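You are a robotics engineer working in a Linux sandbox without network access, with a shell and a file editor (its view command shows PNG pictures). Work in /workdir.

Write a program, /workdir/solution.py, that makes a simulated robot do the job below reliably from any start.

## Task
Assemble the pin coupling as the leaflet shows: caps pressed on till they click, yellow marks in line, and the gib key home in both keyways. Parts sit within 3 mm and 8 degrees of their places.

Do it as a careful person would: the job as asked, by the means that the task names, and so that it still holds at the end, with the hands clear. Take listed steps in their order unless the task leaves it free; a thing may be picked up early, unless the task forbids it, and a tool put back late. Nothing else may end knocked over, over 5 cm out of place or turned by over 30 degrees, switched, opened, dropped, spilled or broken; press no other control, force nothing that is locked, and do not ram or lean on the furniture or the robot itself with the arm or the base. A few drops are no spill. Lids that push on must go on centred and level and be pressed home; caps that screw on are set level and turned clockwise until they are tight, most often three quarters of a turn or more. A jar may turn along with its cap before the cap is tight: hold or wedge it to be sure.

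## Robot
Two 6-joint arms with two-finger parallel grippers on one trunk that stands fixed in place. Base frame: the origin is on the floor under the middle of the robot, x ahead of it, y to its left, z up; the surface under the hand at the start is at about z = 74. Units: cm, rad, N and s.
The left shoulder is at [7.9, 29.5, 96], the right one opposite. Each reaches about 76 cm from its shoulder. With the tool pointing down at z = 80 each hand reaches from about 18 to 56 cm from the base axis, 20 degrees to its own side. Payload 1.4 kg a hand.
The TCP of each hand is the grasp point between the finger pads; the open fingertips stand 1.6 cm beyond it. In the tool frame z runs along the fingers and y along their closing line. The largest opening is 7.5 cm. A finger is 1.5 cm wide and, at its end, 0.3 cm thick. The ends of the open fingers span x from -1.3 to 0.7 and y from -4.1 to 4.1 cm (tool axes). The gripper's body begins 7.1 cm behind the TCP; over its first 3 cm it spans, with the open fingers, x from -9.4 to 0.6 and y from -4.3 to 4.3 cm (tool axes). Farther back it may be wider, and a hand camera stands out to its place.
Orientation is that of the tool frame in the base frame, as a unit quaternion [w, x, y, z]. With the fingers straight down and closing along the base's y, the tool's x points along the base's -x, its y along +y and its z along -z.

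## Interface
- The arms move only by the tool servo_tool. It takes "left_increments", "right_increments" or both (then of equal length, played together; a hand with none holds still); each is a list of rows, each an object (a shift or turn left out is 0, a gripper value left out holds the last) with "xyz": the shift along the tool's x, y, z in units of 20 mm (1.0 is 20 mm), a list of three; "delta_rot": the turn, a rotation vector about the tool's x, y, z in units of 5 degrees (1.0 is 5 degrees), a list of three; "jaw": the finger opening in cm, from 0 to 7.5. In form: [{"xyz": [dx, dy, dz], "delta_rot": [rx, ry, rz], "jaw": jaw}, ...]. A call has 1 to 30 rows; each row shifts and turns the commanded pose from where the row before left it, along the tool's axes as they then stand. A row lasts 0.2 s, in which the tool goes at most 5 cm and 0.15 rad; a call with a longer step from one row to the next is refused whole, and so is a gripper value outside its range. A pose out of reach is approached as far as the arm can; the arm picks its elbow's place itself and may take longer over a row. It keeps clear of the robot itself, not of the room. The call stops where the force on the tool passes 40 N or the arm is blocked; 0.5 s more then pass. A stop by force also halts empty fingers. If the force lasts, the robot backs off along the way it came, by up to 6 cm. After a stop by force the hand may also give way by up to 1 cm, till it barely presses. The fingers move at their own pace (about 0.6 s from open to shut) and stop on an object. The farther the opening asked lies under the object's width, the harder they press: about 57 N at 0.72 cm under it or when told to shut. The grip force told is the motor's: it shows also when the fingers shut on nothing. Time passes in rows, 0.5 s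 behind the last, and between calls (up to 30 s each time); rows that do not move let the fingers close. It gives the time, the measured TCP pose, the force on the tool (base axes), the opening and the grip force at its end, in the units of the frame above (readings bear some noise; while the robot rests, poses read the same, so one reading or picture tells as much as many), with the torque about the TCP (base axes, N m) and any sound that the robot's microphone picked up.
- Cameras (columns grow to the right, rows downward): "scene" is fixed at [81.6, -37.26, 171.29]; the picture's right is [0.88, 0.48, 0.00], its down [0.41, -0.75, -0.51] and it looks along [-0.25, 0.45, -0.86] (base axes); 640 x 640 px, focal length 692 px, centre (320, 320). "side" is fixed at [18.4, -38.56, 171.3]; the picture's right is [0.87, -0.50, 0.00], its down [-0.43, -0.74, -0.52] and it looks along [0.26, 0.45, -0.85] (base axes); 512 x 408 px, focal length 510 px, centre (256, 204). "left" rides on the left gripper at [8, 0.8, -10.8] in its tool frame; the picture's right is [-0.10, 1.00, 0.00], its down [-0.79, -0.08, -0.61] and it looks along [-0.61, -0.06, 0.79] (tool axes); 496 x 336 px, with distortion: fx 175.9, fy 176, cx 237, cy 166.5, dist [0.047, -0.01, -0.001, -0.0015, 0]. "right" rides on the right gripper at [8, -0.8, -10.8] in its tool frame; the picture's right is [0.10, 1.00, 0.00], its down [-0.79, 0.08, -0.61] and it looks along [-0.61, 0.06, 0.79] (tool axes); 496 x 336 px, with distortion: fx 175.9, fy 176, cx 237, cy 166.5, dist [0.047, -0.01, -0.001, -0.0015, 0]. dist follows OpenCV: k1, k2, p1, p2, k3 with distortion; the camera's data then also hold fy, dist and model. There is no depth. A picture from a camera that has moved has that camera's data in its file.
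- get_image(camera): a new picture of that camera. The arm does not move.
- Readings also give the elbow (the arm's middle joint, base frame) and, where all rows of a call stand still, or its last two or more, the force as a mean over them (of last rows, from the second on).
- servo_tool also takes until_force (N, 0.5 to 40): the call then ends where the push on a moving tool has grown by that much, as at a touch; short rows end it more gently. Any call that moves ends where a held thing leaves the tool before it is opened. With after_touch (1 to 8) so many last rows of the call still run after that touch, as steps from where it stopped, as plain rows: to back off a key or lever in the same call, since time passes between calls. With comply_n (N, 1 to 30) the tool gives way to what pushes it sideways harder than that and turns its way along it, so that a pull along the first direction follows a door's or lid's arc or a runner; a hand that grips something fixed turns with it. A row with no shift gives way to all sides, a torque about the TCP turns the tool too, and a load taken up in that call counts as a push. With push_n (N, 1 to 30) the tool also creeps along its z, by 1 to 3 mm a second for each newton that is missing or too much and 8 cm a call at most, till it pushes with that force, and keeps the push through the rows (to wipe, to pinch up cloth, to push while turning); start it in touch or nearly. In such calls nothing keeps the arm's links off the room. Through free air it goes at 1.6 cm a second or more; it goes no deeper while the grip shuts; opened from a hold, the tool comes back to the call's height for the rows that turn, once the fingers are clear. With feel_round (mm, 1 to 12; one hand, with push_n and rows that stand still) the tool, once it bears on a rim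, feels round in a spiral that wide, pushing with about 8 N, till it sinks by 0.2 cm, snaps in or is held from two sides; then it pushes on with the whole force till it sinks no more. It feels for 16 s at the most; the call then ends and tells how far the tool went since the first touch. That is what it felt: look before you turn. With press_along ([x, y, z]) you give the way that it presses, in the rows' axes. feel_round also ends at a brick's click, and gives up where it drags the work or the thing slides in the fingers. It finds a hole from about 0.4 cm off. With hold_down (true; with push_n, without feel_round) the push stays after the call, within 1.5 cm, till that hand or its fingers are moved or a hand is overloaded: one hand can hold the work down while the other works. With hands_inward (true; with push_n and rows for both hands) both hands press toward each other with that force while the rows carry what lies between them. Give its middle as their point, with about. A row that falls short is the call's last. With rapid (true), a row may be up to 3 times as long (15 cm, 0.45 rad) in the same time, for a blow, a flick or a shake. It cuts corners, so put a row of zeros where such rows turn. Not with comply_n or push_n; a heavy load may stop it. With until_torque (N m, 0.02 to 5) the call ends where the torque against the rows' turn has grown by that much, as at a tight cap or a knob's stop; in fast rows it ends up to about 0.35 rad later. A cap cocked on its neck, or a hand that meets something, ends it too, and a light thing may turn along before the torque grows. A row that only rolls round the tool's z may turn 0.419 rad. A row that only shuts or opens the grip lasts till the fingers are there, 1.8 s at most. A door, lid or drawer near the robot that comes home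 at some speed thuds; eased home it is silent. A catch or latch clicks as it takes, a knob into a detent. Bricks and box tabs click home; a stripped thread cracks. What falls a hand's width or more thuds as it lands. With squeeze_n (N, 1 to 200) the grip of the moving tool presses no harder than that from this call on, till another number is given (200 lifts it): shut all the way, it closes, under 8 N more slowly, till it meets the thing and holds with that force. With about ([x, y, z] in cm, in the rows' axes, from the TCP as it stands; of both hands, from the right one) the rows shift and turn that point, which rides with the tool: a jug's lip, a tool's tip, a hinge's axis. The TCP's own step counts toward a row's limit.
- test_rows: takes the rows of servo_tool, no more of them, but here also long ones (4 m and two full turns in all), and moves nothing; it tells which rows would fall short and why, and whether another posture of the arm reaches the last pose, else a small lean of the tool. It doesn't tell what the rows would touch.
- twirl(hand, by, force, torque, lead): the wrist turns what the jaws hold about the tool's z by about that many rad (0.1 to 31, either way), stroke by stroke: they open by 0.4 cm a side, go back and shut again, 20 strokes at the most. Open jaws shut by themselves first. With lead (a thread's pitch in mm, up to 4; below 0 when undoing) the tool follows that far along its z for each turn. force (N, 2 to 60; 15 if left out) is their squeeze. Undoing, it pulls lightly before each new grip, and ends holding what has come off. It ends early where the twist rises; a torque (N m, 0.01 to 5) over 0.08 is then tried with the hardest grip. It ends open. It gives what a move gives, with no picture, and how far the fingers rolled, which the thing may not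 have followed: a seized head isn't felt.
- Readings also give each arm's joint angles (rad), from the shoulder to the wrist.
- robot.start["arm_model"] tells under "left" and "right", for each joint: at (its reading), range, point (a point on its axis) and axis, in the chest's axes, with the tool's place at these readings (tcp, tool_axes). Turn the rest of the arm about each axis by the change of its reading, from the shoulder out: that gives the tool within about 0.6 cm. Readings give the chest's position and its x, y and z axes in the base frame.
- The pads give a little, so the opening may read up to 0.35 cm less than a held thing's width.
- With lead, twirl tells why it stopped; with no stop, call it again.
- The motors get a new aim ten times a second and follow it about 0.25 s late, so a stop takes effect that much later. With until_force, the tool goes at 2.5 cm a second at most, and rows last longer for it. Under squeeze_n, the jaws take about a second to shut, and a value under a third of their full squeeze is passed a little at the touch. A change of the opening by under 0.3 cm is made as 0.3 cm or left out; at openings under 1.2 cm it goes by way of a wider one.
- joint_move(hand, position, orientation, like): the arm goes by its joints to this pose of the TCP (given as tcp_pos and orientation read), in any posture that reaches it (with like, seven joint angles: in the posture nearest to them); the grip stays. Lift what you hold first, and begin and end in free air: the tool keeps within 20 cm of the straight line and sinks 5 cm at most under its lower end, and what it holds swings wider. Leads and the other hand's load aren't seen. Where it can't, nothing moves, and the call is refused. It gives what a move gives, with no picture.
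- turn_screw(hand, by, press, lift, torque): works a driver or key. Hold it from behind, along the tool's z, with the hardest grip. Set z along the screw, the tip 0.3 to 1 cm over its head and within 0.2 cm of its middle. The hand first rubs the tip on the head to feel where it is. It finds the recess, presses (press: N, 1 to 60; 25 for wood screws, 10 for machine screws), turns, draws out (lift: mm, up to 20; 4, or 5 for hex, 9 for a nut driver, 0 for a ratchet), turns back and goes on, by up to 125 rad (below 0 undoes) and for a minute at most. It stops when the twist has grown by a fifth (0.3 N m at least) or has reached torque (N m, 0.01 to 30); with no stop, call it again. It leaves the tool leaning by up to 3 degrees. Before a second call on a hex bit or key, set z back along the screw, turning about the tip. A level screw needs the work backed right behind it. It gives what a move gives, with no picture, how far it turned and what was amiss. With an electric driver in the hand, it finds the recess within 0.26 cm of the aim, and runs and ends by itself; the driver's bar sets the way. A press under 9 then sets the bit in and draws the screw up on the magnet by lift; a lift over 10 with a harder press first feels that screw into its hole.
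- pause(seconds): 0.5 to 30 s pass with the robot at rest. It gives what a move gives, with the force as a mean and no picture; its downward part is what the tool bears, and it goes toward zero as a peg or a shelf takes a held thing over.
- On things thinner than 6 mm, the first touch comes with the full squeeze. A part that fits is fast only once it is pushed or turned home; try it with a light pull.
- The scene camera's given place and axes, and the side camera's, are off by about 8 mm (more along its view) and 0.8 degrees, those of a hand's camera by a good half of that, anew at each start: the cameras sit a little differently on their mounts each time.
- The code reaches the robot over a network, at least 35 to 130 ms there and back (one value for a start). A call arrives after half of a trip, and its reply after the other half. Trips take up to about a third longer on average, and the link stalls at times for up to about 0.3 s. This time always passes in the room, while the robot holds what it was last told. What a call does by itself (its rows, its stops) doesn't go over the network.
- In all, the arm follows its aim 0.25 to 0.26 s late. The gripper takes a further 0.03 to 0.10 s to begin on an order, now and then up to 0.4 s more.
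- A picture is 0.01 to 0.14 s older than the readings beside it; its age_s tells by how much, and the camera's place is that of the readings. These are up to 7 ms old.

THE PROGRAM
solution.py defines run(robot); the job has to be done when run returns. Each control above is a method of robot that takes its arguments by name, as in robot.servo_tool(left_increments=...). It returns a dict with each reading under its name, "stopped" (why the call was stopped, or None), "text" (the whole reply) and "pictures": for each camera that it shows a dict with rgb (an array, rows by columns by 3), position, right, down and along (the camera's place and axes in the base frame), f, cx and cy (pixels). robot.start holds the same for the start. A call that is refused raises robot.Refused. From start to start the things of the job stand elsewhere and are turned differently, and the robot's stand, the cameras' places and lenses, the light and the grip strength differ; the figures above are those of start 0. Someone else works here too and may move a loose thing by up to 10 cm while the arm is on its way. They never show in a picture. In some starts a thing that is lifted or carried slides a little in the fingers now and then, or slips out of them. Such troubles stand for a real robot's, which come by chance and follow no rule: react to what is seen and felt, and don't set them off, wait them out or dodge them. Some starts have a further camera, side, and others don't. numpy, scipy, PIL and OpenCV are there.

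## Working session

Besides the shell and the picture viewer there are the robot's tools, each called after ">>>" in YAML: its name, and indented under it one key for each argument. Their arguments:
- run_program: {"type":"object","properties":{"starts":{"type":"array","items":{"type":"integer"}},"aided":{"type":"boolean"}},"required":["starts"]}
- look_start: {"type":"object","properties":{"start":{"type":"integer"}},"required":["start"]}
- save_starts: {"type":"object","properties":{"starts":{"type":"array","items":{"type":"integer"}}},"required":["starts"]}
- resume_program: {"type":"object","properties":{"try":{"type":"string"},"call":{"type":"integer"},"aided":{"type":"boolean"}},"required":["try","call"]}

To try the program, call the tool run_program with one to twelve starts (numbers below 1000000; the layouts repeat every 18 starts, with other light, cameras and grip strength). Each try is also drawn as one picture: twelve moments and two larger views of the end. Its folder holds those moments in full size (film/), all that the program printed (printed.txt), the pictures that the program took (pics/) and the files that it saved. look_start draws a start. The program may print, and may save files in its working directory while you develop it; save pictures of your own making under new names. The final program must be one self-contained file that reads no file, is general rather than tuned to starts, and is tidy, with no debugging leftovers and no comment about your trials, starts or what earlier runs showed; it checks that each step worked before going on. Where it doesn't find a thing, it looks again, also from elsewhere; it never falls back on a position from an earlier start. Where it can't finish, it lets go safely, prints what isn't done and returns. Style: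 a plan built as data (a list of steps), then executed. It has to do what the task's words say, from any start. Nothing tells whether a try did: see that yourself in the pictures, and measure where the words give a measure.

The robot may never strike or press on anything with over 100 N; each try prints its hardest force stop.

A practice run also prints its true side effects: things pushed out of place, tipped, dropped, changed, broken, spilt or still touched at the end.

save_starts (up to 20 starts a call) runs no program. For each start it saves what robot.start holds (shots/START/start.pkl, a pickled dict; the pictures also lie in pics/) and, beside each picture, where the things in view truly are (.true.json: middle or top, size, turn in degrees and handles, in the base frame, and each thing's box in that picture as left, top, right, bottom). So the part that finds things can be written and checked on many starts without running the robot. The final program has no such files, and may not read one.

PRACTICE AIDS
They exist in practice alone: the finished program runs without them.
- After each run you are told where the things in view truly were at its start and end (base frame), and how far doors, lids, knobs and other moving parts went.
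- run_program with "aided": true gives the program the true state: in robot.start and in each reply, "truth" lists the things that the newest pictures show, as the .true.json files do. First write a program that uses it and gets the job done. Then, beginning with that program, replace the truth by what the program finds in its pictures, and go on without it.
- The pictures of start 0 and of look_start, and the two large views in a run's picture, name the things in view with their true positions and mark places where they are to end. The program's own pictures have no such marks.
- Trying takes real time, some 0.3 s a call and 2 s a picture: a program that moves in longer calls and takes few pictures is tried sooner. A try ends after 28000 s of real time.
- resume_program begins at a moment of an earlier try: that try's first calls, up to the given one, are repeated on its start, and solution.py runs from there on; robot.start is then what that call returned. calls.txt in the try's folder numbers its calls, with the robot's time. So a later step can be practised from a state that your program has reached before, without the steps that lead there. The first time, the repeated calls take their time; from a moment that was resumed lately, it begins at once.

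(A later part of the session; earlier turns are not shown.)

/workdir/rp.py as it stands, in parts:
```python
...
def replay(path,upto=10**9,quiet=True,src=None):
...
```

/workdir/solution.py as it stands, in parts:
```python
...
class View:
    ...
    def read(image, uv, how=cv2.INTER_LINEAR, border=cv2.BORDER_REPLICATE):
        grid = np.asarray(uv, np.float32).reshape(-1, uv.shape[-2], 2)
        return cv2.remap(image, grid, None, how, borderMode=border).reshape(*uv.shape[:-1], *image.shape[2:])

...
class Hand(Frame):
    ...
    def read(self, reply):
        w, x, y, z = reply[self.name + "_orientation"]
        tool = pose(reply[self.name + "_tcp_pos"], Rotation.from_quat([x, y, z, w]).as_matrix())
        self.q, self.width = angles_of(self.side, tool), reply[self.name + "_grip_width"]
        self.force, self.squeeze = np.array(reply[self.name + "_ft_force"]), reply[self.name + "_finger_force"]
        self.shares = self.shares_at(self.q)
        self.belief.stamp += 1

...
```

```bash
cd /workdir && cat p/70_scene.py p/72_search.py
```

```text
# ---------------------------------------------------------------- the scene

FAIR_RATE, GOOD_RATE, MOST_SURPRISE = 0.23, 0.35, 30
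POOR_MERIT, DOUBTFUL_MERIT, LEAST_MERIT, GOOD_MERIT = 0.6, 0.75, 0.9, 1.0
CLEAR_MERIT, FAIR_MERIT, SURE_MERIT = 1.15, 1.25, 1.7


class Scene:
    """The things and the hands, kept up to date from pictures."""

    def __init__(self, robot):
        self.robot, self.belief, self.things, self.table_colours = robot, Belief(), [], {}
        self.ends = (-56.0, 56.0)     # how far the table is known to go to the right and to the left
        self.bare = np.zeros((0, 3))  # points at which the table's top was seen
        self.lost = []                # and near which parts went missing
        self.shunned = []             # hands and tool poses with which the present step went wrong
        self.begun = []               # kinds and seats: where that step may have left a part
        self.hands = {name: Hand(self.belief, name, robot.start) for name in SIDES}
        self.cameras = {name: hand.camera for name, hand in self.hands.items()}
        for name, picture in robot.start["pictures"].items():
            if name not in self.cameras:
                axes = Rotation.from_matrix(np.c_[picture["right"], picture["down"], picture["along"]])
                self.cameras[name] = Frame(self.belief, pose(picture["position"], axes.as_matrix()),
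                                           spread_of(0.7, 0.7, 1.3, 0.7, 0.7, 0.7))

    def all(self, *kinds):
        return [thing for thing in self.things if thing.kind in kinds]

    def doubts(self, thing):
        """How many reasons there are not to count on a thing."""
        troubles = sum(norm(T[:3, 3] - thing.middle) < 3 for _, T in self.shunned) * (thing.state == "loose")
        return 0 if thing.state in ("held", "seated") else troubles + (thing.merit < FAIR_MERIT)

    def lacks(self, kinds):
        return [kind for kind in kinds if sum(not self.doubts(thing) for thing in self.all(kind)) < kind.count]

    def add(self, kind, local, spread, parent=None):
        self.things.append(Thing(self.belief, kind, local, spread, parent))
        return self.things[-1]

    def on(self, thing):
        return [other for other in self.things if other.parent is thing]

    def forget(self, thing):
        for other in self.on(thing):
            other.attach(None)
        self.things.remove(thing)
        self.belief.drop(thing)

    def racks_under(self, thing):
        return [rack for rack in self.all(*RACKS) if rack.kind.shape.distance(carry(inv(rack.T), [thing.T[:3, 3]]))[0] < 0.5]

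    def lose(self, thing):
        """Forgets a part that isn't where it was, with the rack that it stood in and all that is on that."""
        racks = set(self.racks_under(thing))
        self.lost.append(np.r_[thing.middle[:2], TABLE + 1])
        for other in [other for other in self.things if other is thing or racks & set(self.racks_under(other))]:
            self.forget(other)

    def failures(self, hand, T):
        """How often the present step has gone wrong with a hand about a pose."""
        return sum(math.exp(-norm((T - there)[:3, 3] / 4) ** 2 - norm((T - there)[:3, :3] / 0.5) ** 2)
                   for who, there in self.shunned if who is hand)

    def ground_at(self, point):
        """The height of the fixed things' top at a point."""
        heights = [TABLE]
        for thing in self.all(*FIXTURES):
            over = carry(inv(thing.T), [[*point[:2], TABLE + 50]])
            for solid in thing.kind.shape.solids:
                near, far = solid.span(over, -Z[None], 0)
                heights += [TABLE + 50 - near[0]] * bool(far[0] > near[0])
        return max(heights)

    def grounds(self, view, uv, height):
        """The heights of the surfaces on which a thing may stand whose middle, that high over them, shows there."""
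        levels = TABLE + np.array([0, PLATE_TOP, 1.17, 2.0, FLANGE_TOP])
        return [z for z in levels if any(abs(self.ground_at(p) - z) < 0.15 for p in view.on_plane(uv + disc(3, 3), z + height))]

    def placed(self, but=None):
        return [(thing.kind.shape, thing.T) for thing in self.things if thing is not but]

    def picture(self, camera, picture=None, keep=False):
        """Takes a picture. One to keep gets a frame of its own, which stays when the hand moves on."""
        frame = self.cameras[camera]
        view = View(picture or self.robot.get_image(camera=camera)["pictures"][camera], frame.copy() if keep else frame)
        shapes = [(hand.shape, hand.T) for hand in self.hands.values()]
        shapes += [(arm_shape(hand.side, hand.true_q), pose()) for name, hand in self.hands.items() if name != camera]
        view.robot = [(shape, inv(view.frame.T) @ T) for shape, T in shapes]
        view.balance(view.paint(shapes + self.placed(), 4), self.table_colours.get(camera))
        self.table_colours[camera] = view.table_colour
        return view

    def blockers(self, view, shape, T, but=None):
        return view.before(shape, T, self.placed(but) + view.robot_shapes())

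    def sight(self, view, thing, spread=None):
        """Fits a thing in a picture, within its doubt or a smaller spread, and learns from the fit if it is sound."""
        shape, A = thing.kind.shape, thing.rates_from(view.frame)
        fit = view.fit(shape, thing.T, A @ self.belief.P @ A.T if spread is None else spread, self.blockers(view, shape, thing.T, thing))
        if fit and fit.rate > (GOOD_RATE if fit.loose else FAIR_RATE) and fit.surprise < MOST_SURPRISE:
            self.belief.absorb(A, fit.H, fit.g)
            view.seen[thing] = fit
        return view.seen.get(thing)

    def sight_fingers(self, view, hand):
        A = hand.rates_from(view.frame)
        fit = view.fit(hand.shape, hand.T, A @ self.belief.P @ A.T, [])
        if fit and fit.rate > GOOD_RATE:
            self.belief.absorb(A, fit.H, fit.g)
            hand.finger_looks += 1

    def mind_slide(self, view, hand):
        """Lets the held part slide up or down in the fingers if the hand's picture fits that clearly better."""
        thing, shape, slide = hand.held, hand.held.kind.shape, level_spread(hand.held.T, 0.05, 0.5, 0.5, 0.4)
        blockers, spread = self.blockers(view, shape, thing.T, thing), thing.doubt(view.frame)
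        stayed, slid = (view.fit(shape, thing.T, spread + more, blockers) for more in (0, slide))
        if stayed and slid and slid.rate > max(GOOD_RATE, stayed.rate + 0.15):
            thing.loosen(slide)
            hand.allow_slip(0.05, 1, 0.1)
            return True
        return False

    def near(self, point, reach):
        return [thing for thing in self.things if thing.kind.holds and norm(thing.middle - point) < reach]

    def look(self, camera, *wanted, keep=False):
        """Takes a picture and learns from the large things in it and from the wanted ones."""
        view, hand = self.picture(camera, keep=keep), self.hands.get(camera)
        if hand and not hand.held and hand.width > 1.2 and hand.finger_looks < 16:
            self.sight_fingers(view, hand)
        if hand and hand.held:
            self.mind_slide(view, hand)
        for thing in dict.fromkeys(self.all(BASE) + self.all(UPPER, *FIXTURES) + list(wanted)):
            if view.shows(view.pixels(carry(thing.T, thing.kind.shape.corners))).any():
                self.sight(view, thing)
        return view


# ---------------------------------------------------------------- finding things

NOTHING = 0.0, None, None, None
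TURNS = np.radians(np.arange(0, 360, 4))
GRID = np.stack(np.meshgrid(np.arange(10, 110), np.arange(-90, 90), TABLE, indexing="ij"), -1)[:, :, 0]


def best_match(plan, inner, outer, yaws):
    """How well and where on a map of the GRID one box stands out from a larger one; each has a middle x and half sizes."""
    x, y = np.mgrid[-30:31, -30:31].astype(np.float32)
    found = []
    for yaw in np.radians(yaws):
        u, v = x * math.cos(yaw) + y * math.sin(yaw), y * math.cos(yaw) - x * math.sin(yaw)
        under, around = (ramp(length - abs(u - at), -0.5, 0.5) * ramp(width - abs(v), -0.5, 0.5) for at, length, width in (inner, outer))
        around -= under
        match = cv2.filter2D(plan, -1, under / under.sum() - around / around.sum(), borderType=cv2.BORDER_CONSTANT)
        found.append((match.max(), pose(GRID[np.unravel_index(match.argmax(), match.shape)], turn(yaw * Z))))
    return max(found, key=first)


def resting(kind, middle, tilt, yaw, ground):
    """The pose of a thing at rest on the ground with its middle over that point."""
    R = turn(yaw * Z) @ turn(tilt * Y)
    return pose(np.r_[(middle - R @ kind.shape.middle)[:2], ground - (kind.shape.corners @ R[2]).min()], R)


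def resting_spread(T, shift):
    return level_spread(T, shift, 6) if T[2, 2] > 0.99 else level_spread(T, shift, 6, 6, 0.2)


@dataclass(eq=False)
class Seat:
    """A place for a part: a pose in a parent frame."""
    parent: Frame
    local: np.ndarray
    rims: tuple = ()       # how high over its place the part is at each rim that it passes on its way in
    bite: float = 0.0      # and when it has caught, so that it may be pressed
    force: float = 0.0     # with which it has to be pressed home
    clicks: bool = False
    lean: float = 0.0      # by which the part has room to lean in it

    @property
    def T(self):
        return self.parent.T @ self.local if self.parent else self.local

    @property
    def depth(self):
        return max(self.rims, default=0.0)

    def over(self, height):
        return self.T @ pose(height * Z) if self.rims else shifted(self.T, height * Z)

    def turned(self, angle):
        return replace(self, local=self.local @ spun(angle))

    def leant(self, share=1.0):
        """The place of a part that leans back by a share of its room. Leaning forward, the key is hard to grip."""
        pivot = pose(self.depth / 2 * Z)
        return replace(self, local=self.local @ pivot @ pose(R=turn(share * self.lean * X)) @ inv(pivot))

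    def leanings(self):
        return [self.leant(share) for share in ((1, 0, -1) if self.lean else (0,))]

    def heights(self):
        """The places of a part that has stuck on its way in."""
        return [replace(self, local=self.local @ pose(height * Z), rims=(max(self.depth - height, 0.0),))
                for height in np.arange(0.4, self.depth + 0.1, 0.2)]


def sockets_for(scene, kind, but=None):
    """The free places in the racks where such a part can stand."""
    seats = [Seat(rack, pose((x, 0, z)), (depth,), depth - 0.3, lean=rad(leans[kind.name]))
             for rack in scene.all(*RACKS) for x, z, depth, leans in rack.kind.sockets if kind.name in leans]
    return [seat for seat in seats if set(scene.near(carry(seat.T, kind.shape.middle), 1.5)) <= {but}]


def keyway_scores(view, shaft, blockers):
    """For each of the TURNS of a shaft that was fitted in a picture, how much of its keyway then shows."""
    T = view.shown(view.seen[shaft])
    T = T @ spun(-azimuth(T[:3, 0]))
    plain, scores = view.outline(PLAIN_SHAFT, T, blockers, 0.7), np.zeros(len(TURNS))
    top = plain.points[:, 2] > 6.1
    for i, angle in enumerate(TURNS if top.sum() >= 8 else ()):
        line = view.outline(KEYWAY, T @ spun(angle), blockers, 0.8)
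        if len(line.uv):
            own = ((cdist(line.uv, plain.uv) > 1.5) | (abs(line.normals @ plain.normals.T) < 0.8)).all(1)
            scores[i] = 0.8 * (view.support(line) - 0.25) @ (own * np.where(line.points[:, 2] > 6.19, 1, 0.1))
        rim, gap = view.support(plain)[top], unit(plain.points[top, :2]) @ spun(angle)[:2, 1] > 0.955
        scores[i] += 0.7 * (rim.mean() - rim[gap]).sum()
    return scores


class Search:
    """Finds what is missing from the scene in some pictures. A thing that is in question counts as missing."""

    def __init__(self, scene, views, in_question=None):
        self.scene, self.views, self.thing, self.masks = scene, views, in_question, {}

    @property
    def known(self):
        return [thing for thing in self.scene.things if thing is not self.thing]

    def blockers(self, view, kind, T):
        return self.scene.blockers(view, kind.shape, T, self.thing)

    def has_room(self, kind, T):
        """Whether such a thing at T would keep out of the known things, and a little away from the leaflet."""
        return all(thing.kind.shape.distance(carry(inv(thing.T) @ T, kind.shape.core)).min() > (1.2 if thing.kind is LEAFLET else -0.3)
                   for thing in self.known)

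    def cover(self, view, things, robot=False):
        """The mask of some things, and of the robot."""
        key = view, robot, self.scene.belief.stamp, *things
        if key not in self.masks:
            placed = [(thing.kind.shape, thing.T) for thing in things] + view.robot_shapes() * robot
            self.masks = dict(list(self.masks.items())[-80:] + [(key, view.paint(placed, 2).astype(np.float32))])
        return self.masks[key]

    def unexplained(self, view, uv):
        """How surely some pixels show something that isn't known yet."""
        return view.read(view.colours["any"], uv) * (1 - view.read(self.cover(view, self.scene.things, True), uv))

    def spots(self, view, colour, covers, thinnest, thickest):
        """The middles of patches of a colour, beside some things, whose half widths lie in a range."""
        mask = (view.colours[colour] * (1 - self.cover(view, covers, True)) > 0.5).astype(np.uint8)
        _, labels, stats, _ = cv2.connectedComponentsWithStats(1 - mask, connectivity=4)
        depth = cv2.distanceTransform(mask | (stats[labels, 4] < 300), cv2.DIST_L2, 5)
        depth = cv2.GaussianBlur(depth, (0, 0), 0.8)
        uv = np.argwhere((depth >= cv2.dilate(depth, np.ones((7, 7)))) & (depth > 1))[:, ::-1]
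        found, around = [], np.linspace(0, 2 * math.pi, 24, endpoint=False)
        for u, v in sorted(uv, key=lambda at: -depth[at[1], at[0]]):
            p = view.on_plane((u, v), TABLE + 1)[0]
            half = depth[v, u] / view.scale(p)
            rim = (u, v) + (2 * depth[v, u] + 3) * np.c_[np.cos(around), np.sin(around)]
            if (15 < p[0] < 90 and abs(p[1]) < 70 and thinnest < half < thickest
                    and view.read(view.colours[colour], rim).min() < 0.3
                    and all(math.hypot(u - a, v - b) > 2.5 * depth[b, a] for a, b in found)):
                found.append((u, v))
                yield np.array([u, v], float), half

    def merit(self, view, kind, T, fit=None):
        """How well a picture bears out such a thing at T, from about 0 to 2, and how much that counts."""
        shape, shown = kind.shape, view.shown(fit) if fit else T
        blockers = self.blockers(view, kind, T)
        line = view.outline(shape, T, blockers, 2.0, shown)
        core = view.pixels(carry(shown, shape.core[view.sees(carry(T, shape.core), blockers)]))
        if len(line.uv) < 8 or len(core) < 15:
            return 0.0, 0.0
        share = {name: view.read(colour, core).mean() for name, colour in view.colours.items()}
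        fill = ramp(share["any"], 0.1, 0.7) * ramp(share[kind.colour], 0.05, 0.35)
        hull = cv2.convexHull(view.pixels(carry(shown, shape.corners)).astype(np.float32))[:, 0]
        rim = np.vstack([hull + s * (np.roll(hull, 1, 0) - hull) for s in (0.17, 0.5, 0.83)])
        lengths = np.tile(norm(np.roll(hull, 1, 0) - hull, axis=1), 3)
        out = np.tile(unit(hull - np.roll(hull, 1, 0))[:, ::-1] * (1, -1), (3, 1))
        halo = self.unexplained(view, rim + 3 * out) @ lengths / lengths.sum()
        if kind.colour == "grey":
            warmth, around = (view.read(view.colours["warmth"], uv) for uv in (core, rim + 4 * out))
            warmer = ramp(np.median(warmth) - max(np.percentile(around, 35), -0.04), 0.04, 0.13)
            fill = max(fill, warmer * ramp(share["any"] - share["grey"], 0.5, 0.1)) * ramp(3 * share["red"] + share["tan"], 0.7, 0.3)
        edges = view.agreement(line, blur=0.6) / shape.contrast
        alike = self.cover(view, [thing for thing in self.known if kind.colour in thing.kind.shows])
        merit = edges + fill * (1 - view.read(alike, core).mean() * ramp(edges, 0.42, 0.2)) - halo
        if kind.mark and view.sees(carry(T, [kind.mark]), blockers)[0]:
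            merit += 0.5 * (view.read(view.colours["tan"], view.pixels(carry(shown, kind.mark) + np.c_[disc(0.3, 0.3), np.zeros(5)])).max() - 1)
        return merit, line.share ** 2 * min(view.scale(T[:3, 3]) / 6, 2) ** 2

    def joint_merit(self, kind, T):
        """The mean merit of a pose in all pictures."""
        merits = []
        for view in self.views:
            line = view.outline(kind.shape, T, self.blockers(view, kind, T), 2.5)
            at = view.sweep(T, line, spread_of(0.12, 0.12, 0.12, 0, 0, 0))[0] if len(line.uv) >= 8 else None
            merits.append((0.0, 0.0) if at is None else self.merit(view, kind, at))
        merits, weights = np.array(merits).T
        return merits @ weights / (weights.sum() + 0.03)

    def fitted(self, kind, T, spread, source=None):
        """The mean merit of a thing fitted near T in each picture, and its pose in the best picture with that picture.
        If T was found in one of them, the other cameras may be off from that one."""
        found = [(0.03, 0.0, T, None)]
        for view in self.views:
            apart = 2 * spread_in(inv(T) @ source.frame.T, source.frame.doubt(view.frame)) if source else 0
            fit = view.fit(kind.shape, T, spread + apart, self.blockers(view, kind, T))
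            if fit:
                merit, weight = self.merit(view, kind, fit.T, fit)
                found.append((weight, merit, fit.T, view))
        weights, merits = np.array([entry[:2] for entry in found]).T
        return merits @ weights / weights.sum(), *found[np.argmax(weights * merits)][2:]

    def guesses(self, view, kind, uv, tilts):
        """The poses of such a thing that suit a spot best, with their merits."""
        ranked = []
        for tilt in map(rad, tilts):
            height = carry(resting(kind, np.zeros(3), tilt, 0, 0), kind.shape.middle)[2]
            for ground in self.scene.grounds(view, uv, height) if kind.holds else [TABLE]:
                middle = view.on_plane(uv, ground + height)[0]
                for yaw in np.radians(np.arange(0, 360, 10 if kind.shape.radius > 4 else 20) if tilt or kind.mark else [0]):
                    T = resting(kind, middle, tilt, yaw, ground)
                    line = view.outline(kind.shape, T, self.blockers(view, kind, T), 3.0)
                    if len(line.uv) >= 6:
                        T, score = view.sweep(T, line, level_spread(T, 0.25 * kind.shape.radius + 0.2, 0))
                        ranked.append((score * line.share ** 0.3, T))
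        ranked.sort(key=first, reverse=True)
        for _, T in ranked[:8 if kind.mark else 3]:
            fit = view.fit(kind.shape, T, resting_spread(T, 0.4), self.blockers(view, kind, T))
            if fit and self.has_room(kind, fit.T):
                yield self.merit(view, kind, fit.T, fit)[0], fit.T

    def best_guess(self, view, kind, uv, tilts):
        """The pose for a spot that all pictures bear out best: their merit, the kind, the pose and the picture."""
        guesses = list(self.guesses(view, kind, uv, tilts))
        least = max([DOUBTFUL_MERIT] + [merit - 0.2 for merit, _ in guesses])
        return max([(self.fitted(kind, T, spread_of(0.1, 0.1, 0.1, 1, 1, 1), view)[0] - 0.08 * (T[2, 2] < 0.99), kind, T, view)
                    for merit, T in guesses if merit > least], key=first, default=NOTHING)

    def explain(self, view, uv, half, kinds):
        """Adds the thing that accounts best for a spot, if one does. Unless that is sure, other pictures get a say."""
        patch = uv + disc(math.ceil(half * view.scale(view.on_plane(uv, TABLE)[0])), 1)
        kinds = [kind for kind in kinds if view.read(view.colours[kind.colour], patch).mean() > 0.25]
        best = NOTHING
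        for rests in (slice(0, 1), slice(1, None)):
            if best[0] < SURE_MERIT or best[1] is CENTRING:
                best = max([best] + [self.best_guess(view, kind, uv, kind.rests[rests]) for kind in kinds], key=first)
        merit, kind, T, _ = best
        if DOUBTFUL_MERIT < merit < SURE_MERIT:
            for other in sorted((other for other in self.views if other is not view), key=lambda other: self.merit(other, kind, T)[1])[-2:]:
                uv = other.pixels(carry(T, kind.shape.middle))
                best = max([best] + [self.best_guess(other, each, uv, [tilt]) for each in kinds for tilt in each.rests], key=first)
        merit, kind, T, view = best
        if merit > LEAST_MERIT:
            self.admit(kind, T, resting_spread(T, 1.5), merit, view)

    def admit(self, kind, T, spread, merit, source=None):
        thing = self.scene.add(kind, T, spread)
        thing.merit = merit
        for view in sorted(self.views, key=lambda other: other is not source):
            self.scene.sight(view, thing, resting_spread(T, 0.1) if view is source else None)
        return thing

    def find(self, kinds, thinnest, thickest, colour="any"):
        """Looks for some kinds of things on the table or, by their colour, also on other things."""
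        for view in self.views if self.scene.lacks(kinds) else ():
            def covers():
                return [thing for thing in self.scene.things if colour in ("any", *thing.kind.shows)]

            for uv, half in list(self.spots(view, colour, covers(), thinnest, thickest)):
                if self.scene.lacks(kinds) and view.read(self.cover(view, covers(), True), uv + disc(4, 1)).mean() < 0.8:
                    self.explain(view, uv, half, kinds)

    def find_table(self):
        """Finds the table's ends, and the leaflet as the place of its size where no picture shows the table."""
        bare = np.zeros(GRID.shape[:2], np.float32)
        for view in self.views:
            uv = view.pixels(GRID)
            bare = np.maximum(bare, view.shows(uv) * (1 - view.read(view.colours["any"], uv)))
        wide = GRID[0, (bare > 0.8).sum(0) > 12, 1]
        self.scene.ends, self.scene.bare = (wide.min() + 1, wide.max() - 1), GRID[bare > 0.8]
        match, T = best_match(-bare, (6, 6, 21.2), (4.5, 7.5, 24), range(-99, 100, 3))
        if match > 0.5:
            self.admit(LEAFLET, T, level_spread(T, 1.5, 2), SURE_MERIT)

    def wood_map(self):
        """For each point of the GRID, how surely the pictures show unknown wood just over it, from -1 to 1."""
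        votes, weights = 0.0, 1.0
        for view in self.views:
            uv = view.pixels(GRID + 1.1 * Z)
            free = view.shows(uv) * (1 - view.read(self.cover(view, self.scene.things, True), uv))
            weight = free * (view.f[0] / norm(GRID - view.eye, axis=-1)) ** 2
            votes, weights = votes + weight * (2 * view.read(view.colours["tan"], uv) - 1), weights + weight
        return (votes / weights).astype(np.float32)

    def find_racks(self):
        """Finds where the missing racks stand, and then which is which."""
        kinds, places = self.scene.lacks(RACKS), []
        for rack in self.scene.all(*kinds):
            self.scene.forget(rack)
        plan = self.wood_map()
        for _ in kinds:
            match, T = best_match(plan, (0, 9.5, 2.4), (0, 12.5, 4.0), range(0, 180, 3))
            plan[(abs(carry(inv(T), GRID)[..., :2]) < (10.5, 3.2)).all(-1)] = 0
            places += [T] * bool(match > 0.6)
        fits = [{kind: max((self.fitted(kind, T @ V, level_spread(T, 0.6, 3)) for V in (pose(), spun(math.pi))), key=first) for kind in kinds}
                for T in places]
        order = max(permutations(kinds, len(places)), key=lambda order: sum(fit[kind][0] for fit, kind in zip(fits, order)))
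        for fit, kind in zip(fits, order):
            merit, T, view = fit[kind]
            if merit > GOOD_MERIT:
                self.admit(kind, T, level_spread(T, 0.6, 2), merit, view)

    def best_of(self, kind, places):
        return max([(self.joint_merit(kind, place.T), place) for place in places], key=first, default=(0.0, None))

    def find_at(self, kind, choices):
        """Looks for parts of a kind, for one in each of some lists of places."""
        for merit, place in sorted((self.best_of(kind, places) for places in choices), key=first, reverse=True):
            spread = (0.25, 12, 2 + deg(place.lean) / 6, 0.03) if kind is KEY else (0.25, 3, 0.15, 0.03)
            if merit > DOUBTFUL_MERIT and self.scene.lacks([kind]):
                merit, T, view = self.fitted(kind, place.T, level_spread(place.T, *spread))
                if merit > GOOD_MERIT:
                    self.admit(kind, T, level_spread(T, *spread), merit, view).depth = place.depth

    def find_in_racks(self, kind):
        sockets = [socket for socket in sockets_for(self.scene, kind) if not socket.lean or self.joint_merit(kind, socket.T) > 0.35]
        turns = TURNS[::4] if kind.keyed else [0]
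        self.find_at(kind, [[place for angle in turns for place in socket.turned(angle).leanings()] for socket in sockets])

    def worth(self):
        """The mean merit in the pictures of the thing in question, and how much that counts."""
        thing = self.thing
        merits, weights = np.array([self.merit(view, thing.kind, thing.T, view.seen.get(thing)) for view in self.views]).T
        return merits @ weights / (weights.sum() + 1e-6), weights.sum()

    def rests_otherwise(self):
        """Whether the one picture shows the thing in question at another tilt; if so, it is taken to rest like that."""
        thing, (view,) = self.thing, self.views
        merit, _, T, _ = self.best_guess(view, thing.kind, view.pixels(thing.middle), thing.kind.rests)
        if merit < self.worth()[0] + 0.08:
            return False
        alike = T[:3, 2] @ thing.T[:3, 2]
        if (abs(alike) if thing.kind.two_way else alike) > math.cos(rad(15)):
            return False
        thing.reset(T, resting_spread(T, 1.5))
        self.scene.sight(view, thing, resting_spread(T, 0.1))
        return True

    def review(self, things):
        """Forgets those of some things that the pictures show not to be there."""
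        for thing in things:
            merit, weight = Search(self.scene, self.views, thing).worth()
            if weight > 0.3 and merit < POOR_MERIT:
                self.scene.forget(thing)
            elif weight > 0.3:
                thing.merit = merit

    def find_all(self):
        self.review([thing for thing in self.scene.things if thing.state == "loose" or thing.kind in RACKS])
        for kind, seat in self.scene.begun:
            if self.scene.lacks([kind]) and not set(self.scene.near(carry(seat.T, kind.shape.middle), 2.5)) & set(self.scene.all(kind)):
                self.find_at(kind, [[seat] + seat.heights()])
        self.find([BASE, UPPER], 2, 9)
        if not self.scene.all(LEAFLET):
            self.find_table()
        self.find_racks()
        for kind in self.scene.lacks(PARTS):
            self.find_in_racks(kind)
        self.find([SHAFT, CENTRING, PIN, BUFFER, CAP, *self.scene.lacks([WASHER, KEY])], 0.2, 2)
        for kind in PARTS[1:]:
            self.find([kind], 0.25, 2, kind.colour)
        for thing in [thing for thing in self.scene.things if thing.state == "loose" and thing.merit < FAIR_MERIT]:
            if not self.scene.lacks([thing.kind]):
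                self.scene.forget(thing)
            else:
                self.review([thing])
```

```bash
cd /workdir && (dmesg 2>/dev/null | grep -i -E "oom|killed" | tail -12); free -m; cat p/50_view.py; cat rp.py
```

```text
               total        used        free      shared  buff/cache   available
Mem:            3984         381        3520          13         317        3603
Swap:              0           0           0


# ---------------------------------------------------------------- pictures

EDGE_NOISE = 0.35   # pixels


@dataclass
class Outline:
    points: np.ndarray    # in the shape's frame
    uv: np.ndarray
    normals: np.ndarray
    weights: np.ndarray
    share: float          # how much of it is in view

    def thinned(self, most):
        some = np.linspace(0, len(self.uv) - 1, min(most, len(self.uv))).astype(int)
        return Outline(self.points[some], self.uv[some], self.normals[some], self.weights[some], self.share)


@dataclass
class Fit:
    T: np.ndarray
    seen: np.ndarray      # the pose in the camera's frame that suits the picture best; it may be off along the line of sight
    H: np.ndarray         # what the picture tells of a twist from the expected pose: H twist = g
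    g: np.ndarray
    rate: float           # how well the edges agree
    surprise: float       # the squared distance from the expected pose, in deviations
    loose: bool           # whether it had to be sought over more than a few pixels


class View:
    """One picture and the frame of its camera."""

    def __init__(self, picture, frame):
        self.rgb, self.frame = picture["rgb"].astype(np.float32), frame
        self.size = np.array(self.rgb.shape[1::-1])
        self.f = np.array([picture["f"], picture.get("fy", picture["f"])])
        self.c = np.array([picture["cx"], picture["cy"]]) - 0.5
        self.dist = np.array(picture.get("dist", np.zeros(5)), float)
        self.table_colour, self.fields, self.robot, self.seen = None, {}, [], {}

    @property
    def eye(self):
        return self.frame.T[:3, 3]

    def robot_shapes(self):
        return [(shape, self.frame.T @ at) for shape, at in self.robot]

    def depth(self, points):
        return (points - self.eye) @ self.frame.T[:3, 2]

    def pixels(self, points):
        """Where points of the base frame show; those behind or far beside the camera go outside the picture."""
        q = (points - self.eye) @ self.frame.T[:3, :3]
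        depth = np.maximum(np.maximum(q[..., 2], 1e-6), np.hypot(q[..., 0], q[..., 1]) / 2.2)
        x, y = q[..., 0] / depth, q[..., 1] / depth
        r2 = x * x + y * y
        k1, k2, p1, p2, k3 = self.dist
        g = 1 + r2 * (k1 + r2 * (k2 + r2 * k3))
        return np.stack([x * g + 2 * p1 * x * y + p2 * (r2 + 2 * x * x),
                         y * g + 2 * p2 * x * y + p1 * (r2 + 2 * y * y)], -1) * self.f + self.c

    def on_plane(self, uv, z):
        K = np.array([[self.f[0], 0, self.c[0]], [0, self.f[1], self.c[1]], [0, 0, 1]])
        flat = cv2.undistortPoints(np.array(uv, float).reshape(-1, 1, 2), K, self.dist).reshape(-1, 2)
        rays = np.c_[flat, np.ones(len(flat))] @ self.frame.T[:3, :3].T
        return self.eye + rays * ((z - self.eye[2]) / np.minimum(rays[:, 2], -1e-3))[:, None]

    def scale(self, point):
        """Pixels to a centimetre at that point."""
        return self.f[0] / max(self.depth(point), 0.7 * norm(point - self.eye), 1.0)

    def shows(self, uv, margin=2):
        u, v = uv[..., 0], uv[..., 1]
        return (u >= margin) & (v >= margin) & (u < self.size[0] - margin - 1) & (v < self.size[1] - margin - 1)

    @staticmethod
    def read(image, uv, how=cv2.INTER_LINEAR, border=cv2.BORDER_REPLICATE):
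        grid = np.asarray(uv, np.float32).reshape(-1, uv.shape[-2], 2)
        return cv2.remap(image, grid, None, how, borderMode=border).reshape(*uv.shape[:-1], *image.shape[2:])

    def paint(self, placed, grow=0):
        """The mask of some shapes at their poses, grown by some pixels."""
        mask = np.zeros(self.rgb.shape[:2], np.uint8)
        for shape, T in placed:
            for solid in shape.solids:
                corners = carry(T, solid.corners)
                if (self.depth(corners) > 0.3).sum() > 2:
                    uv = np.round(self.pixels(corners[self.depth(corners) > 0.3]) * 8).astype(np.int32)
                    cv2.fillConvexPoly(mask, cv2.convexHull(uv), 1, shift=3)
        return cv2.dilate(mask, cv2.getStructuringElement(cv2.MORPH_ELLIPSE, (2 * grow + 1,) * 2)) > 0

    def balance(self, covered, known):
        """Takes the table's colour as the measure of all others; known is what it was in the last picture."""
        uv = np.mgrid[4:self.size[0]:8, 4:self.size[1]:8].reshape(2, -1).T
        p = self.on_plane(uv, TABLE)
        uv = uv[(abs(p[:, 0] - 52) < 22) & (abs(p[:, 1]) < 52) & ~covered[uv[:, 1], uv[:, 0]]]
        self.table_colour = self.rgb.mean((0, 1)) if known is None else known
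        if len(uv) > 40:
            colours = self.read(cv2.blur(self.rgb, (5, 5)), uv) + 1
            blue = colours[:, 2] / colours[:, 0]
            found = np.median(colours[blue > 0.93 * np.percentile(blue, 85)], axis=0)
            if known is None or found[2] / found[0] > 0.93 * known[2] / known[0]:
                self.table_colour = found

    @cached_property
    def tones(self):
        """Brightness and two hue channels, in which shadows on the table hardly show."""
        r, g, b = np.moveaxis(self.rgb * (110 / self.table_colour), -1, 0)
        return np.dstack([(r + g + b) / 3, 0.8 * (2 * r - g - b), 0.8 * (g - b)]).astype(np.float32)

    @cached_property
    def colours(self):
        """For each colour's name, how surely each pixel has it; "any" is all that is not the table.
        "warmth" tells how much less blue than the table it is."""
        r, g, b = np.moveaxis(np.log(cv2.GaussianBlur(self.rgb, (0, 0), 0.8) * (110 / self.table_colour) + 8), -1, 0)
        shade, hue = math.log(118) - (r + g + b) / 3, (g - b) / np.maximum(r - b, 0.3)
        glare = (self.rgb[..., 0] > 250) * ramp(self.rgb[..., 0] - self.rgb[..., 2], 20, 40)
        vivid = np.maximum(ramp(r - b, 0.42, 0.62), glare)
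        red = vivid * ramp(r - g - 0.6 * (r - b), 0.0, 0.12)
        dark = (1 - vivid) * ramp(shade, 0.55, 0.85)
        other = np.maximum(ramp(2 * r - g - b, 0.09, 0.19), ramp(shade, 0.9, 1.2))
        maps = {"warmth": 2 * r - g - b, "any": other, "red": red, "tan": vivid - red, "dark": dark * other,
                "yellow": vivid * ramp(hue, 0.61, 0.645), "grey": other * (1 - vivid) * ramp(shade, 1.2, 0.9)}
        return {name: m.astype(np.float32) for name, m in maps.items()}

    def field(self, blur):
        """Edge strength (0 to 1) times the cosine and sine of twice the edge normal's angle."""
        if blur not in self.fields:
            if blur:
                self.fields[blur] = cv2.GaussianBlur(self.field(0), (0, 0), blur) * math.sqrt(1 + 0.5 * blur ** 2)
            else:
                soft = cv2.GaussianBlur(self.tones, (0, 0), 0.7)
                gx, gy = (cv2.Sobel(soft, -1, i, 1 - i) / (8 * soft[..., :1] + 240) for i in (1, 0))
                a, b = (gx * gx - gy * gy).sum(2), 2 * (gx * gy).sum(2)
                power = (gx * gx + gy * gy).sum(2)
                self.fields[0] = np.dstack([a, b]) / (power + 0.017 ** 2 + 3 * np.median(power))[..., None]
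        return self.fields[blur]

    def sees(self, points, blockers):
        seen = self.shows(self.pixels(points))
        for shape, T in blockers if seen.any() else ():
            back = inv(T)
            seen[seen] = ~shape.hides(carry(back, points[seen]), carry(back, self.eye), shape.slack)
        return seen

    def before(self, shape, T, placed):
        """Those of the placed shapes that may stand in the way of a shape at T."""
        middle = carry(T, shape.middle)
        return [(other, where) for other, where in placed if other.may_hide(where, self.eye, middle, shape.radius + 0.5)]

    def shown(self, fit):
        return self.frame.T @ fit.seen

    def outline(self, shape, T, blockers, spacing=1.5, shown=None):
        """The edges in view of a shape at T, in the pixels that they have at the pose shown."""
        step = max(spacing / self.scale(T[:3, 3]), 0.06)
        points, tangents, weights = shape.edges(carry(inv(T), self.eye), step)
        seen = self.sees(carry(T, points), blockers)
        uv, ahead = self.pixels(carry(T if shown is None else shown, [points[seen], points[seen] + 0.01 * tangents[seen]]))
        return Outline(points[seen], uv, unit(ahead - uv)[:, ::-1] * (-1, 1), weights[seen], seen.sum() / max(len(seen), 1))

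    def support(self, line, uv=None, blur=0):
        """How well the picture's edges follow an outline at each of its points: about 1 at best, 0 by chance."""
        field = self.read(self.field(blur), line.uv if uv is None else uv, border=cv2.BORDER_CONSTANT)
        x, y = line.normals.T.astype(np.float32)
        return field[..., 0] * (x * x - y * y) + field[..., 1] * (2 * x * y)

    def agreement(self, line, uv=None, blur=0):
        return self.support(line, uv, blur) @ line.weights / max(line.weights.sum(), 1.0)

    def nearest_edges(self, line, reach):
        """The distance along each normal to the likeliest edge, and that edge's contrast."""
        s = np.arange(-reach - 1, reach + 1.01, 0.25)
        across = line.uv[:, None] + s[None, :, None] * line.normals[:, None]
        beside = (line.normals[:, ::-1] * (1, -1))[:, None]
        profile = self.read(self.tones, np.stack([across + k * beside for k in (-0.8, 0, 0.8)]), cv2.INTER_CUBIC).mean(0)
        g, s = norm(profile[:, 4:] - profile[:, :-4], axis=2), s[2:-2]
        peak = (g[:, 1:-1] >= g[:, :-2]) & (g[:, 1:-1] >= g[:, 2:])
        merit = peak * g[:, 1:-1] ** 0.4 * np.exp(-0.5 * (s[1:-1] / reach) ** 2)
        i, k = merit.argmax(1) + 1, np.arange(len(g))
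        a, b, c = g[k, i - 1], g[k, i], g[k, i + 1]
        return s[i] + np.clip(0.125 * (a - c) / np.minimum(a - 2 * b + c, -1e-6), -0.25, 0.25), b * (merit.max(1) > 0)

    def flow(self, T, points):
        """How the pixels of points in the frame T move with a twist of that frame: points by 2 by 6."""
        uv = self.pixels(carry(T, points + 0.01 * np.eye(4, 3)[:, None]))
        shift = np.moveaxis(uv[:3] - uv[3], 0, -1) / 0.01
        return np.concatenate([shift, np.cross(points[:, None], shift)], -1)

    def pull(self, T, line, reach):
        """The normal equations, in a twist of T, that draw an outline onto the picture's edges."""
        off, contrast = self.nearest_edges(line, reach)
        J = np.einsum("nk,nkj->nj", line.normals, self.flow(T, line.points))
        w = line.weights * np.minimum(contrast / 10, 1) ** 2 / (1 + (off / (0.4 * reach)) ** 2)
        w *= 2 / math.sqrt(len(w)) / EDGE_NOISE ** 2
        return J.T @ (J * w[:, None]), J.T @ (w * off)

    def sweep(self, T, line, spread):
        """The best place for an outline among those that spread allows, and its agreement there."""
        line, centre = line.thinned(70), line.points.mean(0)
        flow = self.flow(T, np.vstack([centre, line.points]))
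        doubt = flow[0] @ spread @ flow[0].T + 0.2 * np.eye(2)
        reach = math.sqrt(np.linalg.eigvalsh(doubt)[1])
        blur = 1.0 if reach < 4 else 2.0
        offsets = disc(min(round(3.5 * reach), 40), blur)
        far = (offsets @ np.linalg.inv(doubt) * offsets).sum(1)
        twists, far = offsets[far < 12.5] @ np.linalg.solve(doubt, flow[0] @ spread), far[far < 12.5]
        moves = twists.astype(np.float32) @ flow[1:].reshape(-1, 6).T.astype(np.float32)
        scores = self.agreement(line, line.uv.astype(np.float32) + moves.reshape(len(far), -1, 2), blur) - 0.01 * far
        return T @ twist(twists[scores.argmax()]), scores.max()

    def fit(self, shape, T, spread, blockers):
        """Fits a shape that is expected at T, with spread as the covariance in its frame."""
        line = self.outline(shape, T, blockers, 2.5)
        if len(line.uv) < 8:
            return None
        ray = line.points.mean(0) - carry(inv(T), self.eye)
        ray = np.r_[ray, 0, 0, 0] * shape.fuzz / max(norm(line.uv.std(0)), 1.0)
        blind = np.outer(ray, ray)
        expected, spread = spread, spread + blind + spread_of(*[0.01] * 3, *[0.1] * 3)
        now, prior = self.sweep(T, line, spread)[0], np.linalg.inv(spread)
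        flow = self.flow(T, line.points)
        loose = np.einsum("nki,ij,nkj->n", flow, spread, flow).max() > 2.5 ** 2
        best = twist_of(inv(T) @ now)
        for reach in (4, 3, 2.5, 1.8, 1.2, 1.2, 0) if loose else (2, 1.4, 1.2, 0):
            now, truly = T @ twist(best), T @ twist(expected @ prior @ best)
            line = self.outline(shape, truly, blockers, shown=now)
            if len(line.uv) < 8:
                return None
            if reach:
                H, g = self.pull(now, line, reach)
                g = g + H @ best
                best = np.linalg.solve(H + prior, g)
        soften = np.linalg.inv(np.eye(6) + H @ blind)
        return Fit(truly, inv(self.frame.T) @ now, soften @ H, soften @ g,
                   self.agreement(line) / shape.contrast, best @ prior @ best, loose)
"replay(path) -> namespace of that run's own program; ns['go']() plays it"
import sys,pickle,io
import numpy as np,cv2
class End(Exception): pass
class Replay:
    class Refused(Exception): pass
    def __init__(s,path,upto=10**9):
        s.f=open(path+'/rec.pkl','rb'); s.n=0; s.clock=0; s.upto=upto; s.start=s.next('start',{}); s.n=0
    def next(s,want,kw):
        try: name,k,r=pickle.load(s.f)
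        except (EOFError,pickle.UnpicklingError): raise End()
        s.n+=1
        if s.n>s.upto: raise End()
        if name!=want or (name=='get_image' and k!=kw): print('DIVERGED at',s.n,name,k if name=='get_image' else '',want); raise End()
        if 'refused' in r: raise s.Refused(r['refused'])
        r=dict(r); s.clock=r.get('clock',s.clock); s.kw=k
        if r.get('pictures'): r['pictures']={c:{**p,'rgb':cv2.imdecode(p['rgb'],cv2.IMREAD_COLOR)} for c,p in r['pictures'].items()}
        s.last=r
        return r
    def __getattr__(s,name): return lambda **kw: s.next(name,kw)
def replay(path,upto=10**9,quiet=True,src=None):
    ns={'OFFLINE':True,'__name__':'sol'}
    import types; m=types.ModuleType('sol'); m.__dict__.update(ns); sys.modules['sol']=m; ns=m.__dict__
    exec(compile(src or open(path+'/solution.py').read(),path+'/solution.py','exec'),ns)
    if quiet: ns['LOG']=io.StringIO(); ns['print']=lambda *a,**k:None
    rob=ns['ROBOT']=Replay(path,upto)
    def go():
        try: ns['run'](rob)
        except End: pass
    ns['go']=go
    return ns
def snapshots(path,upto=10**9):
    "what each look had: picture, camera pose, things, hands"
    ns=replay(path,upto); out=[]; look=ns['Scene'].look; rob=ns['ROBOT']
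    def hook(S,camera,*wanted,**k):
        before={id(t):t.T.copy() for t in S.things}
        v=look(S,camera,*wanted,**k); p=dict(rob.last['pictures'][camera]); p['rgb']=cv2.imencode('.png',p['rgb'])[1]
        out.append(dict(n=rob.n,camera=camera,picture=p,T=v.frame.T.copy(),colour=v.table_colour,truth=rob.last.get('truth'),
            things=[dict(kind=t.kind.name,T=t.T.copy(),before=before.get(id(t)),state=t.state,wanted=t in wanted,id=id(t),doubt=t.doubt(v.frame),fit=(v.seen[t].seen,v.seen[t].rate,v.seen[t].surprise) if t in v.seen else None) for t in S.things],
            hands={n:dict(T=h.T.copy(),q=h.q.copy(),true_q=h.true_q.copy(),width=h.width,play=h.play.copy(),errors=h.errors.copy(),held=h.held and id(h.held),force=h.force) for n,h in S.hands.items()}))
        return v
    ns['Scene'].look=hook; ns['go']()
    pickle.dump(out,open(path+'/snap.pkl','wb'))
if __name__=='__main__':
    for p in sys.argv[1:]: snapshots(p); print(p,'ok')
```

```bash
cd /workdir && cat > m1.py <<'E'
import sys,resource,time,rp
t=time.time()
ns=rp.replay('runs/'+sys.argv[1],int(sys.argv[2]),src=open('solution.py').read())
print('base',resource.getrusage(0).ru_maxrss//1024)
ns['go']()
print('peak MB',resource.getrusage(0).ru_maxrss//1024,'time',round(time.time()-t),'calls',ns['ROBOT'].n)
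E
python3 m1.py 012_start89 66; cat p/84_lookout.py; cat p/00_head.py
```

```text
base 87
peak MB 390 time 25 calls 66


# ---------------------------------------------------------------- looking round

SURVEY = ((0, 0), (10, 18), (8, 40), (-8, 40), (-10, 20), (-24, 18))     # from the lower half, to each hand's own side
WIDE = ((50, 27), (42, 30), (60, 25), (35, 34), (70, 24))     # a camera's dip in degrees and its distance
CLOSE = ((50, 16), (40, 18), (60, 17), (45, 21), (32, 24))
CAMERA_DIP = rad(52.4)     # of a hand's camera with the fingers straight down
SURE_RATE = 0.55


def way_of(bearing, dip):
    return np.array([math.cos(bearing) * math.cos(dip), math.sin(bearing) * math.cos(dip), -math.sin(dip)])


def looking_at(hand, point, bearing, dip, distance, over, aside):
    """The tool's pose whose camera sees a point along a bearing and dip, that far off the line to the fingers."""
    R = attitude(bearing + aside, CAMERA_DIP + over - dip)
    return pose(point - distance * way_of(bearing, dip) - R @ hand.camera.local[:3, 3], R)


def viewpoint(room, hand, point, bearing, ways):
    """A free pose from which a hand's camera sees a point along a bearing, or None."""
    for aside, (dip, distance) in product(np.radians([0, 30, -30]), ways):
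        T = looking_at(hand, point, bearing, rad(dip), distance, rad(20), aside)
        if hand.leeway_at(angles_of(hand.side, T)) > 0.08 and fingertips(T) > SAFE_HEIGHT and room.hand_gap(T, 7.5) > 2:
            return T
    return None


class Lookout:
    """Takes the cameras to where they see what is needed."""

    def __init__(self, scene, motion):
        self.scene, self.motion = scene, motion
        self.fixed = [name for name in scene.cameras if name not in scene.hands]

    def first_look(self):
        pictures = self.scene.robot.start["pictures"]
        views = [self.scene.picture(name, pictures[name]) for name in self.fixed + list(self.scene.hands) if name in pictures]
        Search(self.scene, views).find([BASE, UPPER], 2, 9)

    def go(self, hand, T):
        """Takes an empty hand to a viewpoint. Returns whether it got there."""
        if T is None or hand.held:
            return False
        try:
            self.motion.travel(hand, T, jaw=7.5)
        except Trouble:
            return False
        return True

    def search(self, stops, swing=0.0):
        """Looks at some points, each with a hand, and brings the scene up to date."""
        scene = self.scene
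        kept = [scene.look(name, keep=True) for name in scene.hands if scene.lost]
        scene.lost.clear()
        try:
            for hand, point in stops:
                if self.go(hand, viewpoint(Room(scene), hand, point, azimuth(point - root_of(hand.side)) + swing, WIDE)):
                    kept.append(scene.look(hand.name, *scene.near(point, 15), keep=True))
            self.motion.park_both()
            Search(scene, [scene.look(name, *scene.things) for name in self.fixed] + kept).find_all()
        finally:
            for view in kept:
                scene.belief.drop(view.frame)

    def survey(self, swing=0.0):
        x, y = self.scene.all(BASE)[0].T[:2, 3] if self.scene.all(BASE) else (50, 0)
        self.search([(hand, np.array([x + dx, y + dy * hand.side, TABLE + 2]))
                     for hand in self.scene.hands.values() for dx, dy in SURVEY], swing)

    def seek_lost(self):
        if self.scene.lost:
            self.search(list(product(self.scene.hands.values(), self.scene.lost)))

    def confirm(self, hand, thing, doubt=0.0):
        """Looks at a part that a hand has come to, and at what stands round it; all may be off by some doubt."""
        scene = self.scene
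        near = [other for other in scene.near(thing.middle, 9) if other.state == "loose"]
        for other in near + scene.racks_under(thing):
            if not other.parent:
                other.loosen(level_spread(other.T, doubt, (20 if other.kind is KEY else 4) * doubt, 0, 0.1 * doubt))
        view = scene.look(hand.name, thing, *near)
        search, rate = Search(scene, [view], thing), view.seen[thing].rate if thing in view.seen else 0.0
        if doubt and not thing.depth and search.rests_otherwise():
            raise Trouble(f"the {thing.kind.name} rests otherwise than it seemed")
        if not rate or (rate < SURE_RATE and search.worth()[0] < GOOD_MERIT):
            scene.lose(thing)
            raise Trouble(f"the {thing.kind.name} isn't where it was")
        return view

    def circle(self, point, *bearings):
        """Brings a camera close to a point again and again, along bearings as new as can be. Yields its hand."""
        room, taken = Room(self.scene), list(bearings)
        places = [(hand, bearing, viewpoint(room, hand, point, bearing, CLOSE))
                  for hand in self.scene.hands.values() for bearing in np.radians(np.arange(0, 360, 30))]
        places = [place for place in places if place[2] is not None]

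        def worth(place):
            hand, bearing, T = place
            return min([1.8] + [abs(wrap(bearing - other)) for other in taken]) - 0.01 * norm((T - hand.T)[:3, 3])

        while places:
            places.sort(key=worth)
            hand, bearing, T = places.pop()
            if self.go(hand, T):
                taken.append(bearing)
                yield hand

    def find_keyway(self, shaft):
        """Looks at a standing shaft from several sides until its keyway shows clearly."""
        scores = np.zeros(len(TURNS))
        for hand in islice(self.circle(carry(shaft.T, (0, 0, 5.5))), 5):
            view = self.confirm(hand, shaft, 0.5)
            scores += keyway_scores(view, shaft, self.scene.blockers(view, SHAFT.shape, shaft.T, shaft))
            if scores.max() > scores[abs(wrap(TURNS - TURNS[scores.argmax()])) > rad(25)].max() + 6:
                break
        off = wrap(TURNS[scores.argmax()] - azimuth(shaft.T[:3, 0]))
        if not shaft.turn_known or abs(off) > rad(12):
            shaft.rebase(spun(off))
            shaft.loosen(spread_of(0, 0, 0, 0, 0, 5))
        shaft.turn_known = True

    def watch(self, hand, tool, then):
        """Brings the other hand's camera to where it sees the held part from another side, with the tool at a pose."""
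        other, room, part = self.motion.other(hand), Room(self.scene), hand.held
        P, balls = tool @ part.local, balls_at(hand, hand.T, tool, then)
        point = carry(P, part.kind.shape.middle)
        ray = unit(point - (tool @ hand.camera.local)[:3, 3])
        blockers = [(hand.shape, tool), (arm_shape(hand.side, angles_of(hand.side, tool)), pose())] + self.scene.placed(part)

        def worth(eye):
            points = carry(P, part.kind.shape.edges(carry(inv(P), eye), 0.25)[0])
            seen = np.ones(len(points), bool)
            for shape, T in blockers:
                if shape.may_hide(T, eye, point, part.kind.shape.radius):
                    seen &= ~shape.hides(carry(inv(T), points), carry(inv(T), eye), shape.slack)
            return seen.mean() * (1.05 - (unit(point - eye) @ ray) ** 2)

        ways = [(worth(point - 22 * way_of(bearing, dip)), bearing, dip)
                for bearing in np.radians(np.arange(0, 360, 15)) for dip in np.radians([20, 32, 45, 60])]
        options = sorted([(score / distance, bearing, dip, distance) for score, bearing, dip in ways
                          for distance in (17, 20, 24, 29, 35)], reverse=True)
        eye, (right, down, along) = other.camera.T[:3, 3], carry(inv(other.camera.T), point)
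        blockers.append((other.shape, other.T))
        present = (abs(right) < along and -0.7 * along < down < 0.2 * along) * worth(eye) / norm(point - eye)
        for score, bearing, dip, distance in options:
            if 0.7 * score <= present:
                return
            for over, aside in np.radians([(12, 35), (12, -35), (24, 0), (24, 25), (24, -25), (0, 42), (0, -42)]):
                T = looking_at(other, point, bearing, dip, distance, over, aside)
                if (other.leeway_at(angles_of(other.side, T)) > 0.08 and balls_gap(balls_at(other, T), balls) > ARM_GAP + 1
                        and fingertips(T) > SAFE_HEIGHT - 1 and room.hand_gap(T, other.width) > TRAVEL_GAP):
                    way = find_way(room, other, hand, T, other.width)
                    if way:
                        self.motion.play(other, way)
                        return
                    break
"""Assembles the pin coupling in the leaflet's order.

One Kalman filter holds the poses of all things and cameras and the arms' own errors. It is fed by
fitting the things' outlines to the pictures. Each part is gripped, lined up over its seat by sight,
pushed home and looked at again before the next step. Lengths are in cm, angles in rad.
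"""
import math
from dataclasses import dataclass, replace
from functools import cached_property, lru_cache
from itertools import islice, permutations, product, takewhile

import cv2
import numpy as np
from scipy.linalg import block_diag
from scipy.spatial import ConvexHull
from scipy.spatial.distance import cdist
from scipy.spatial.transform import Rotation
```

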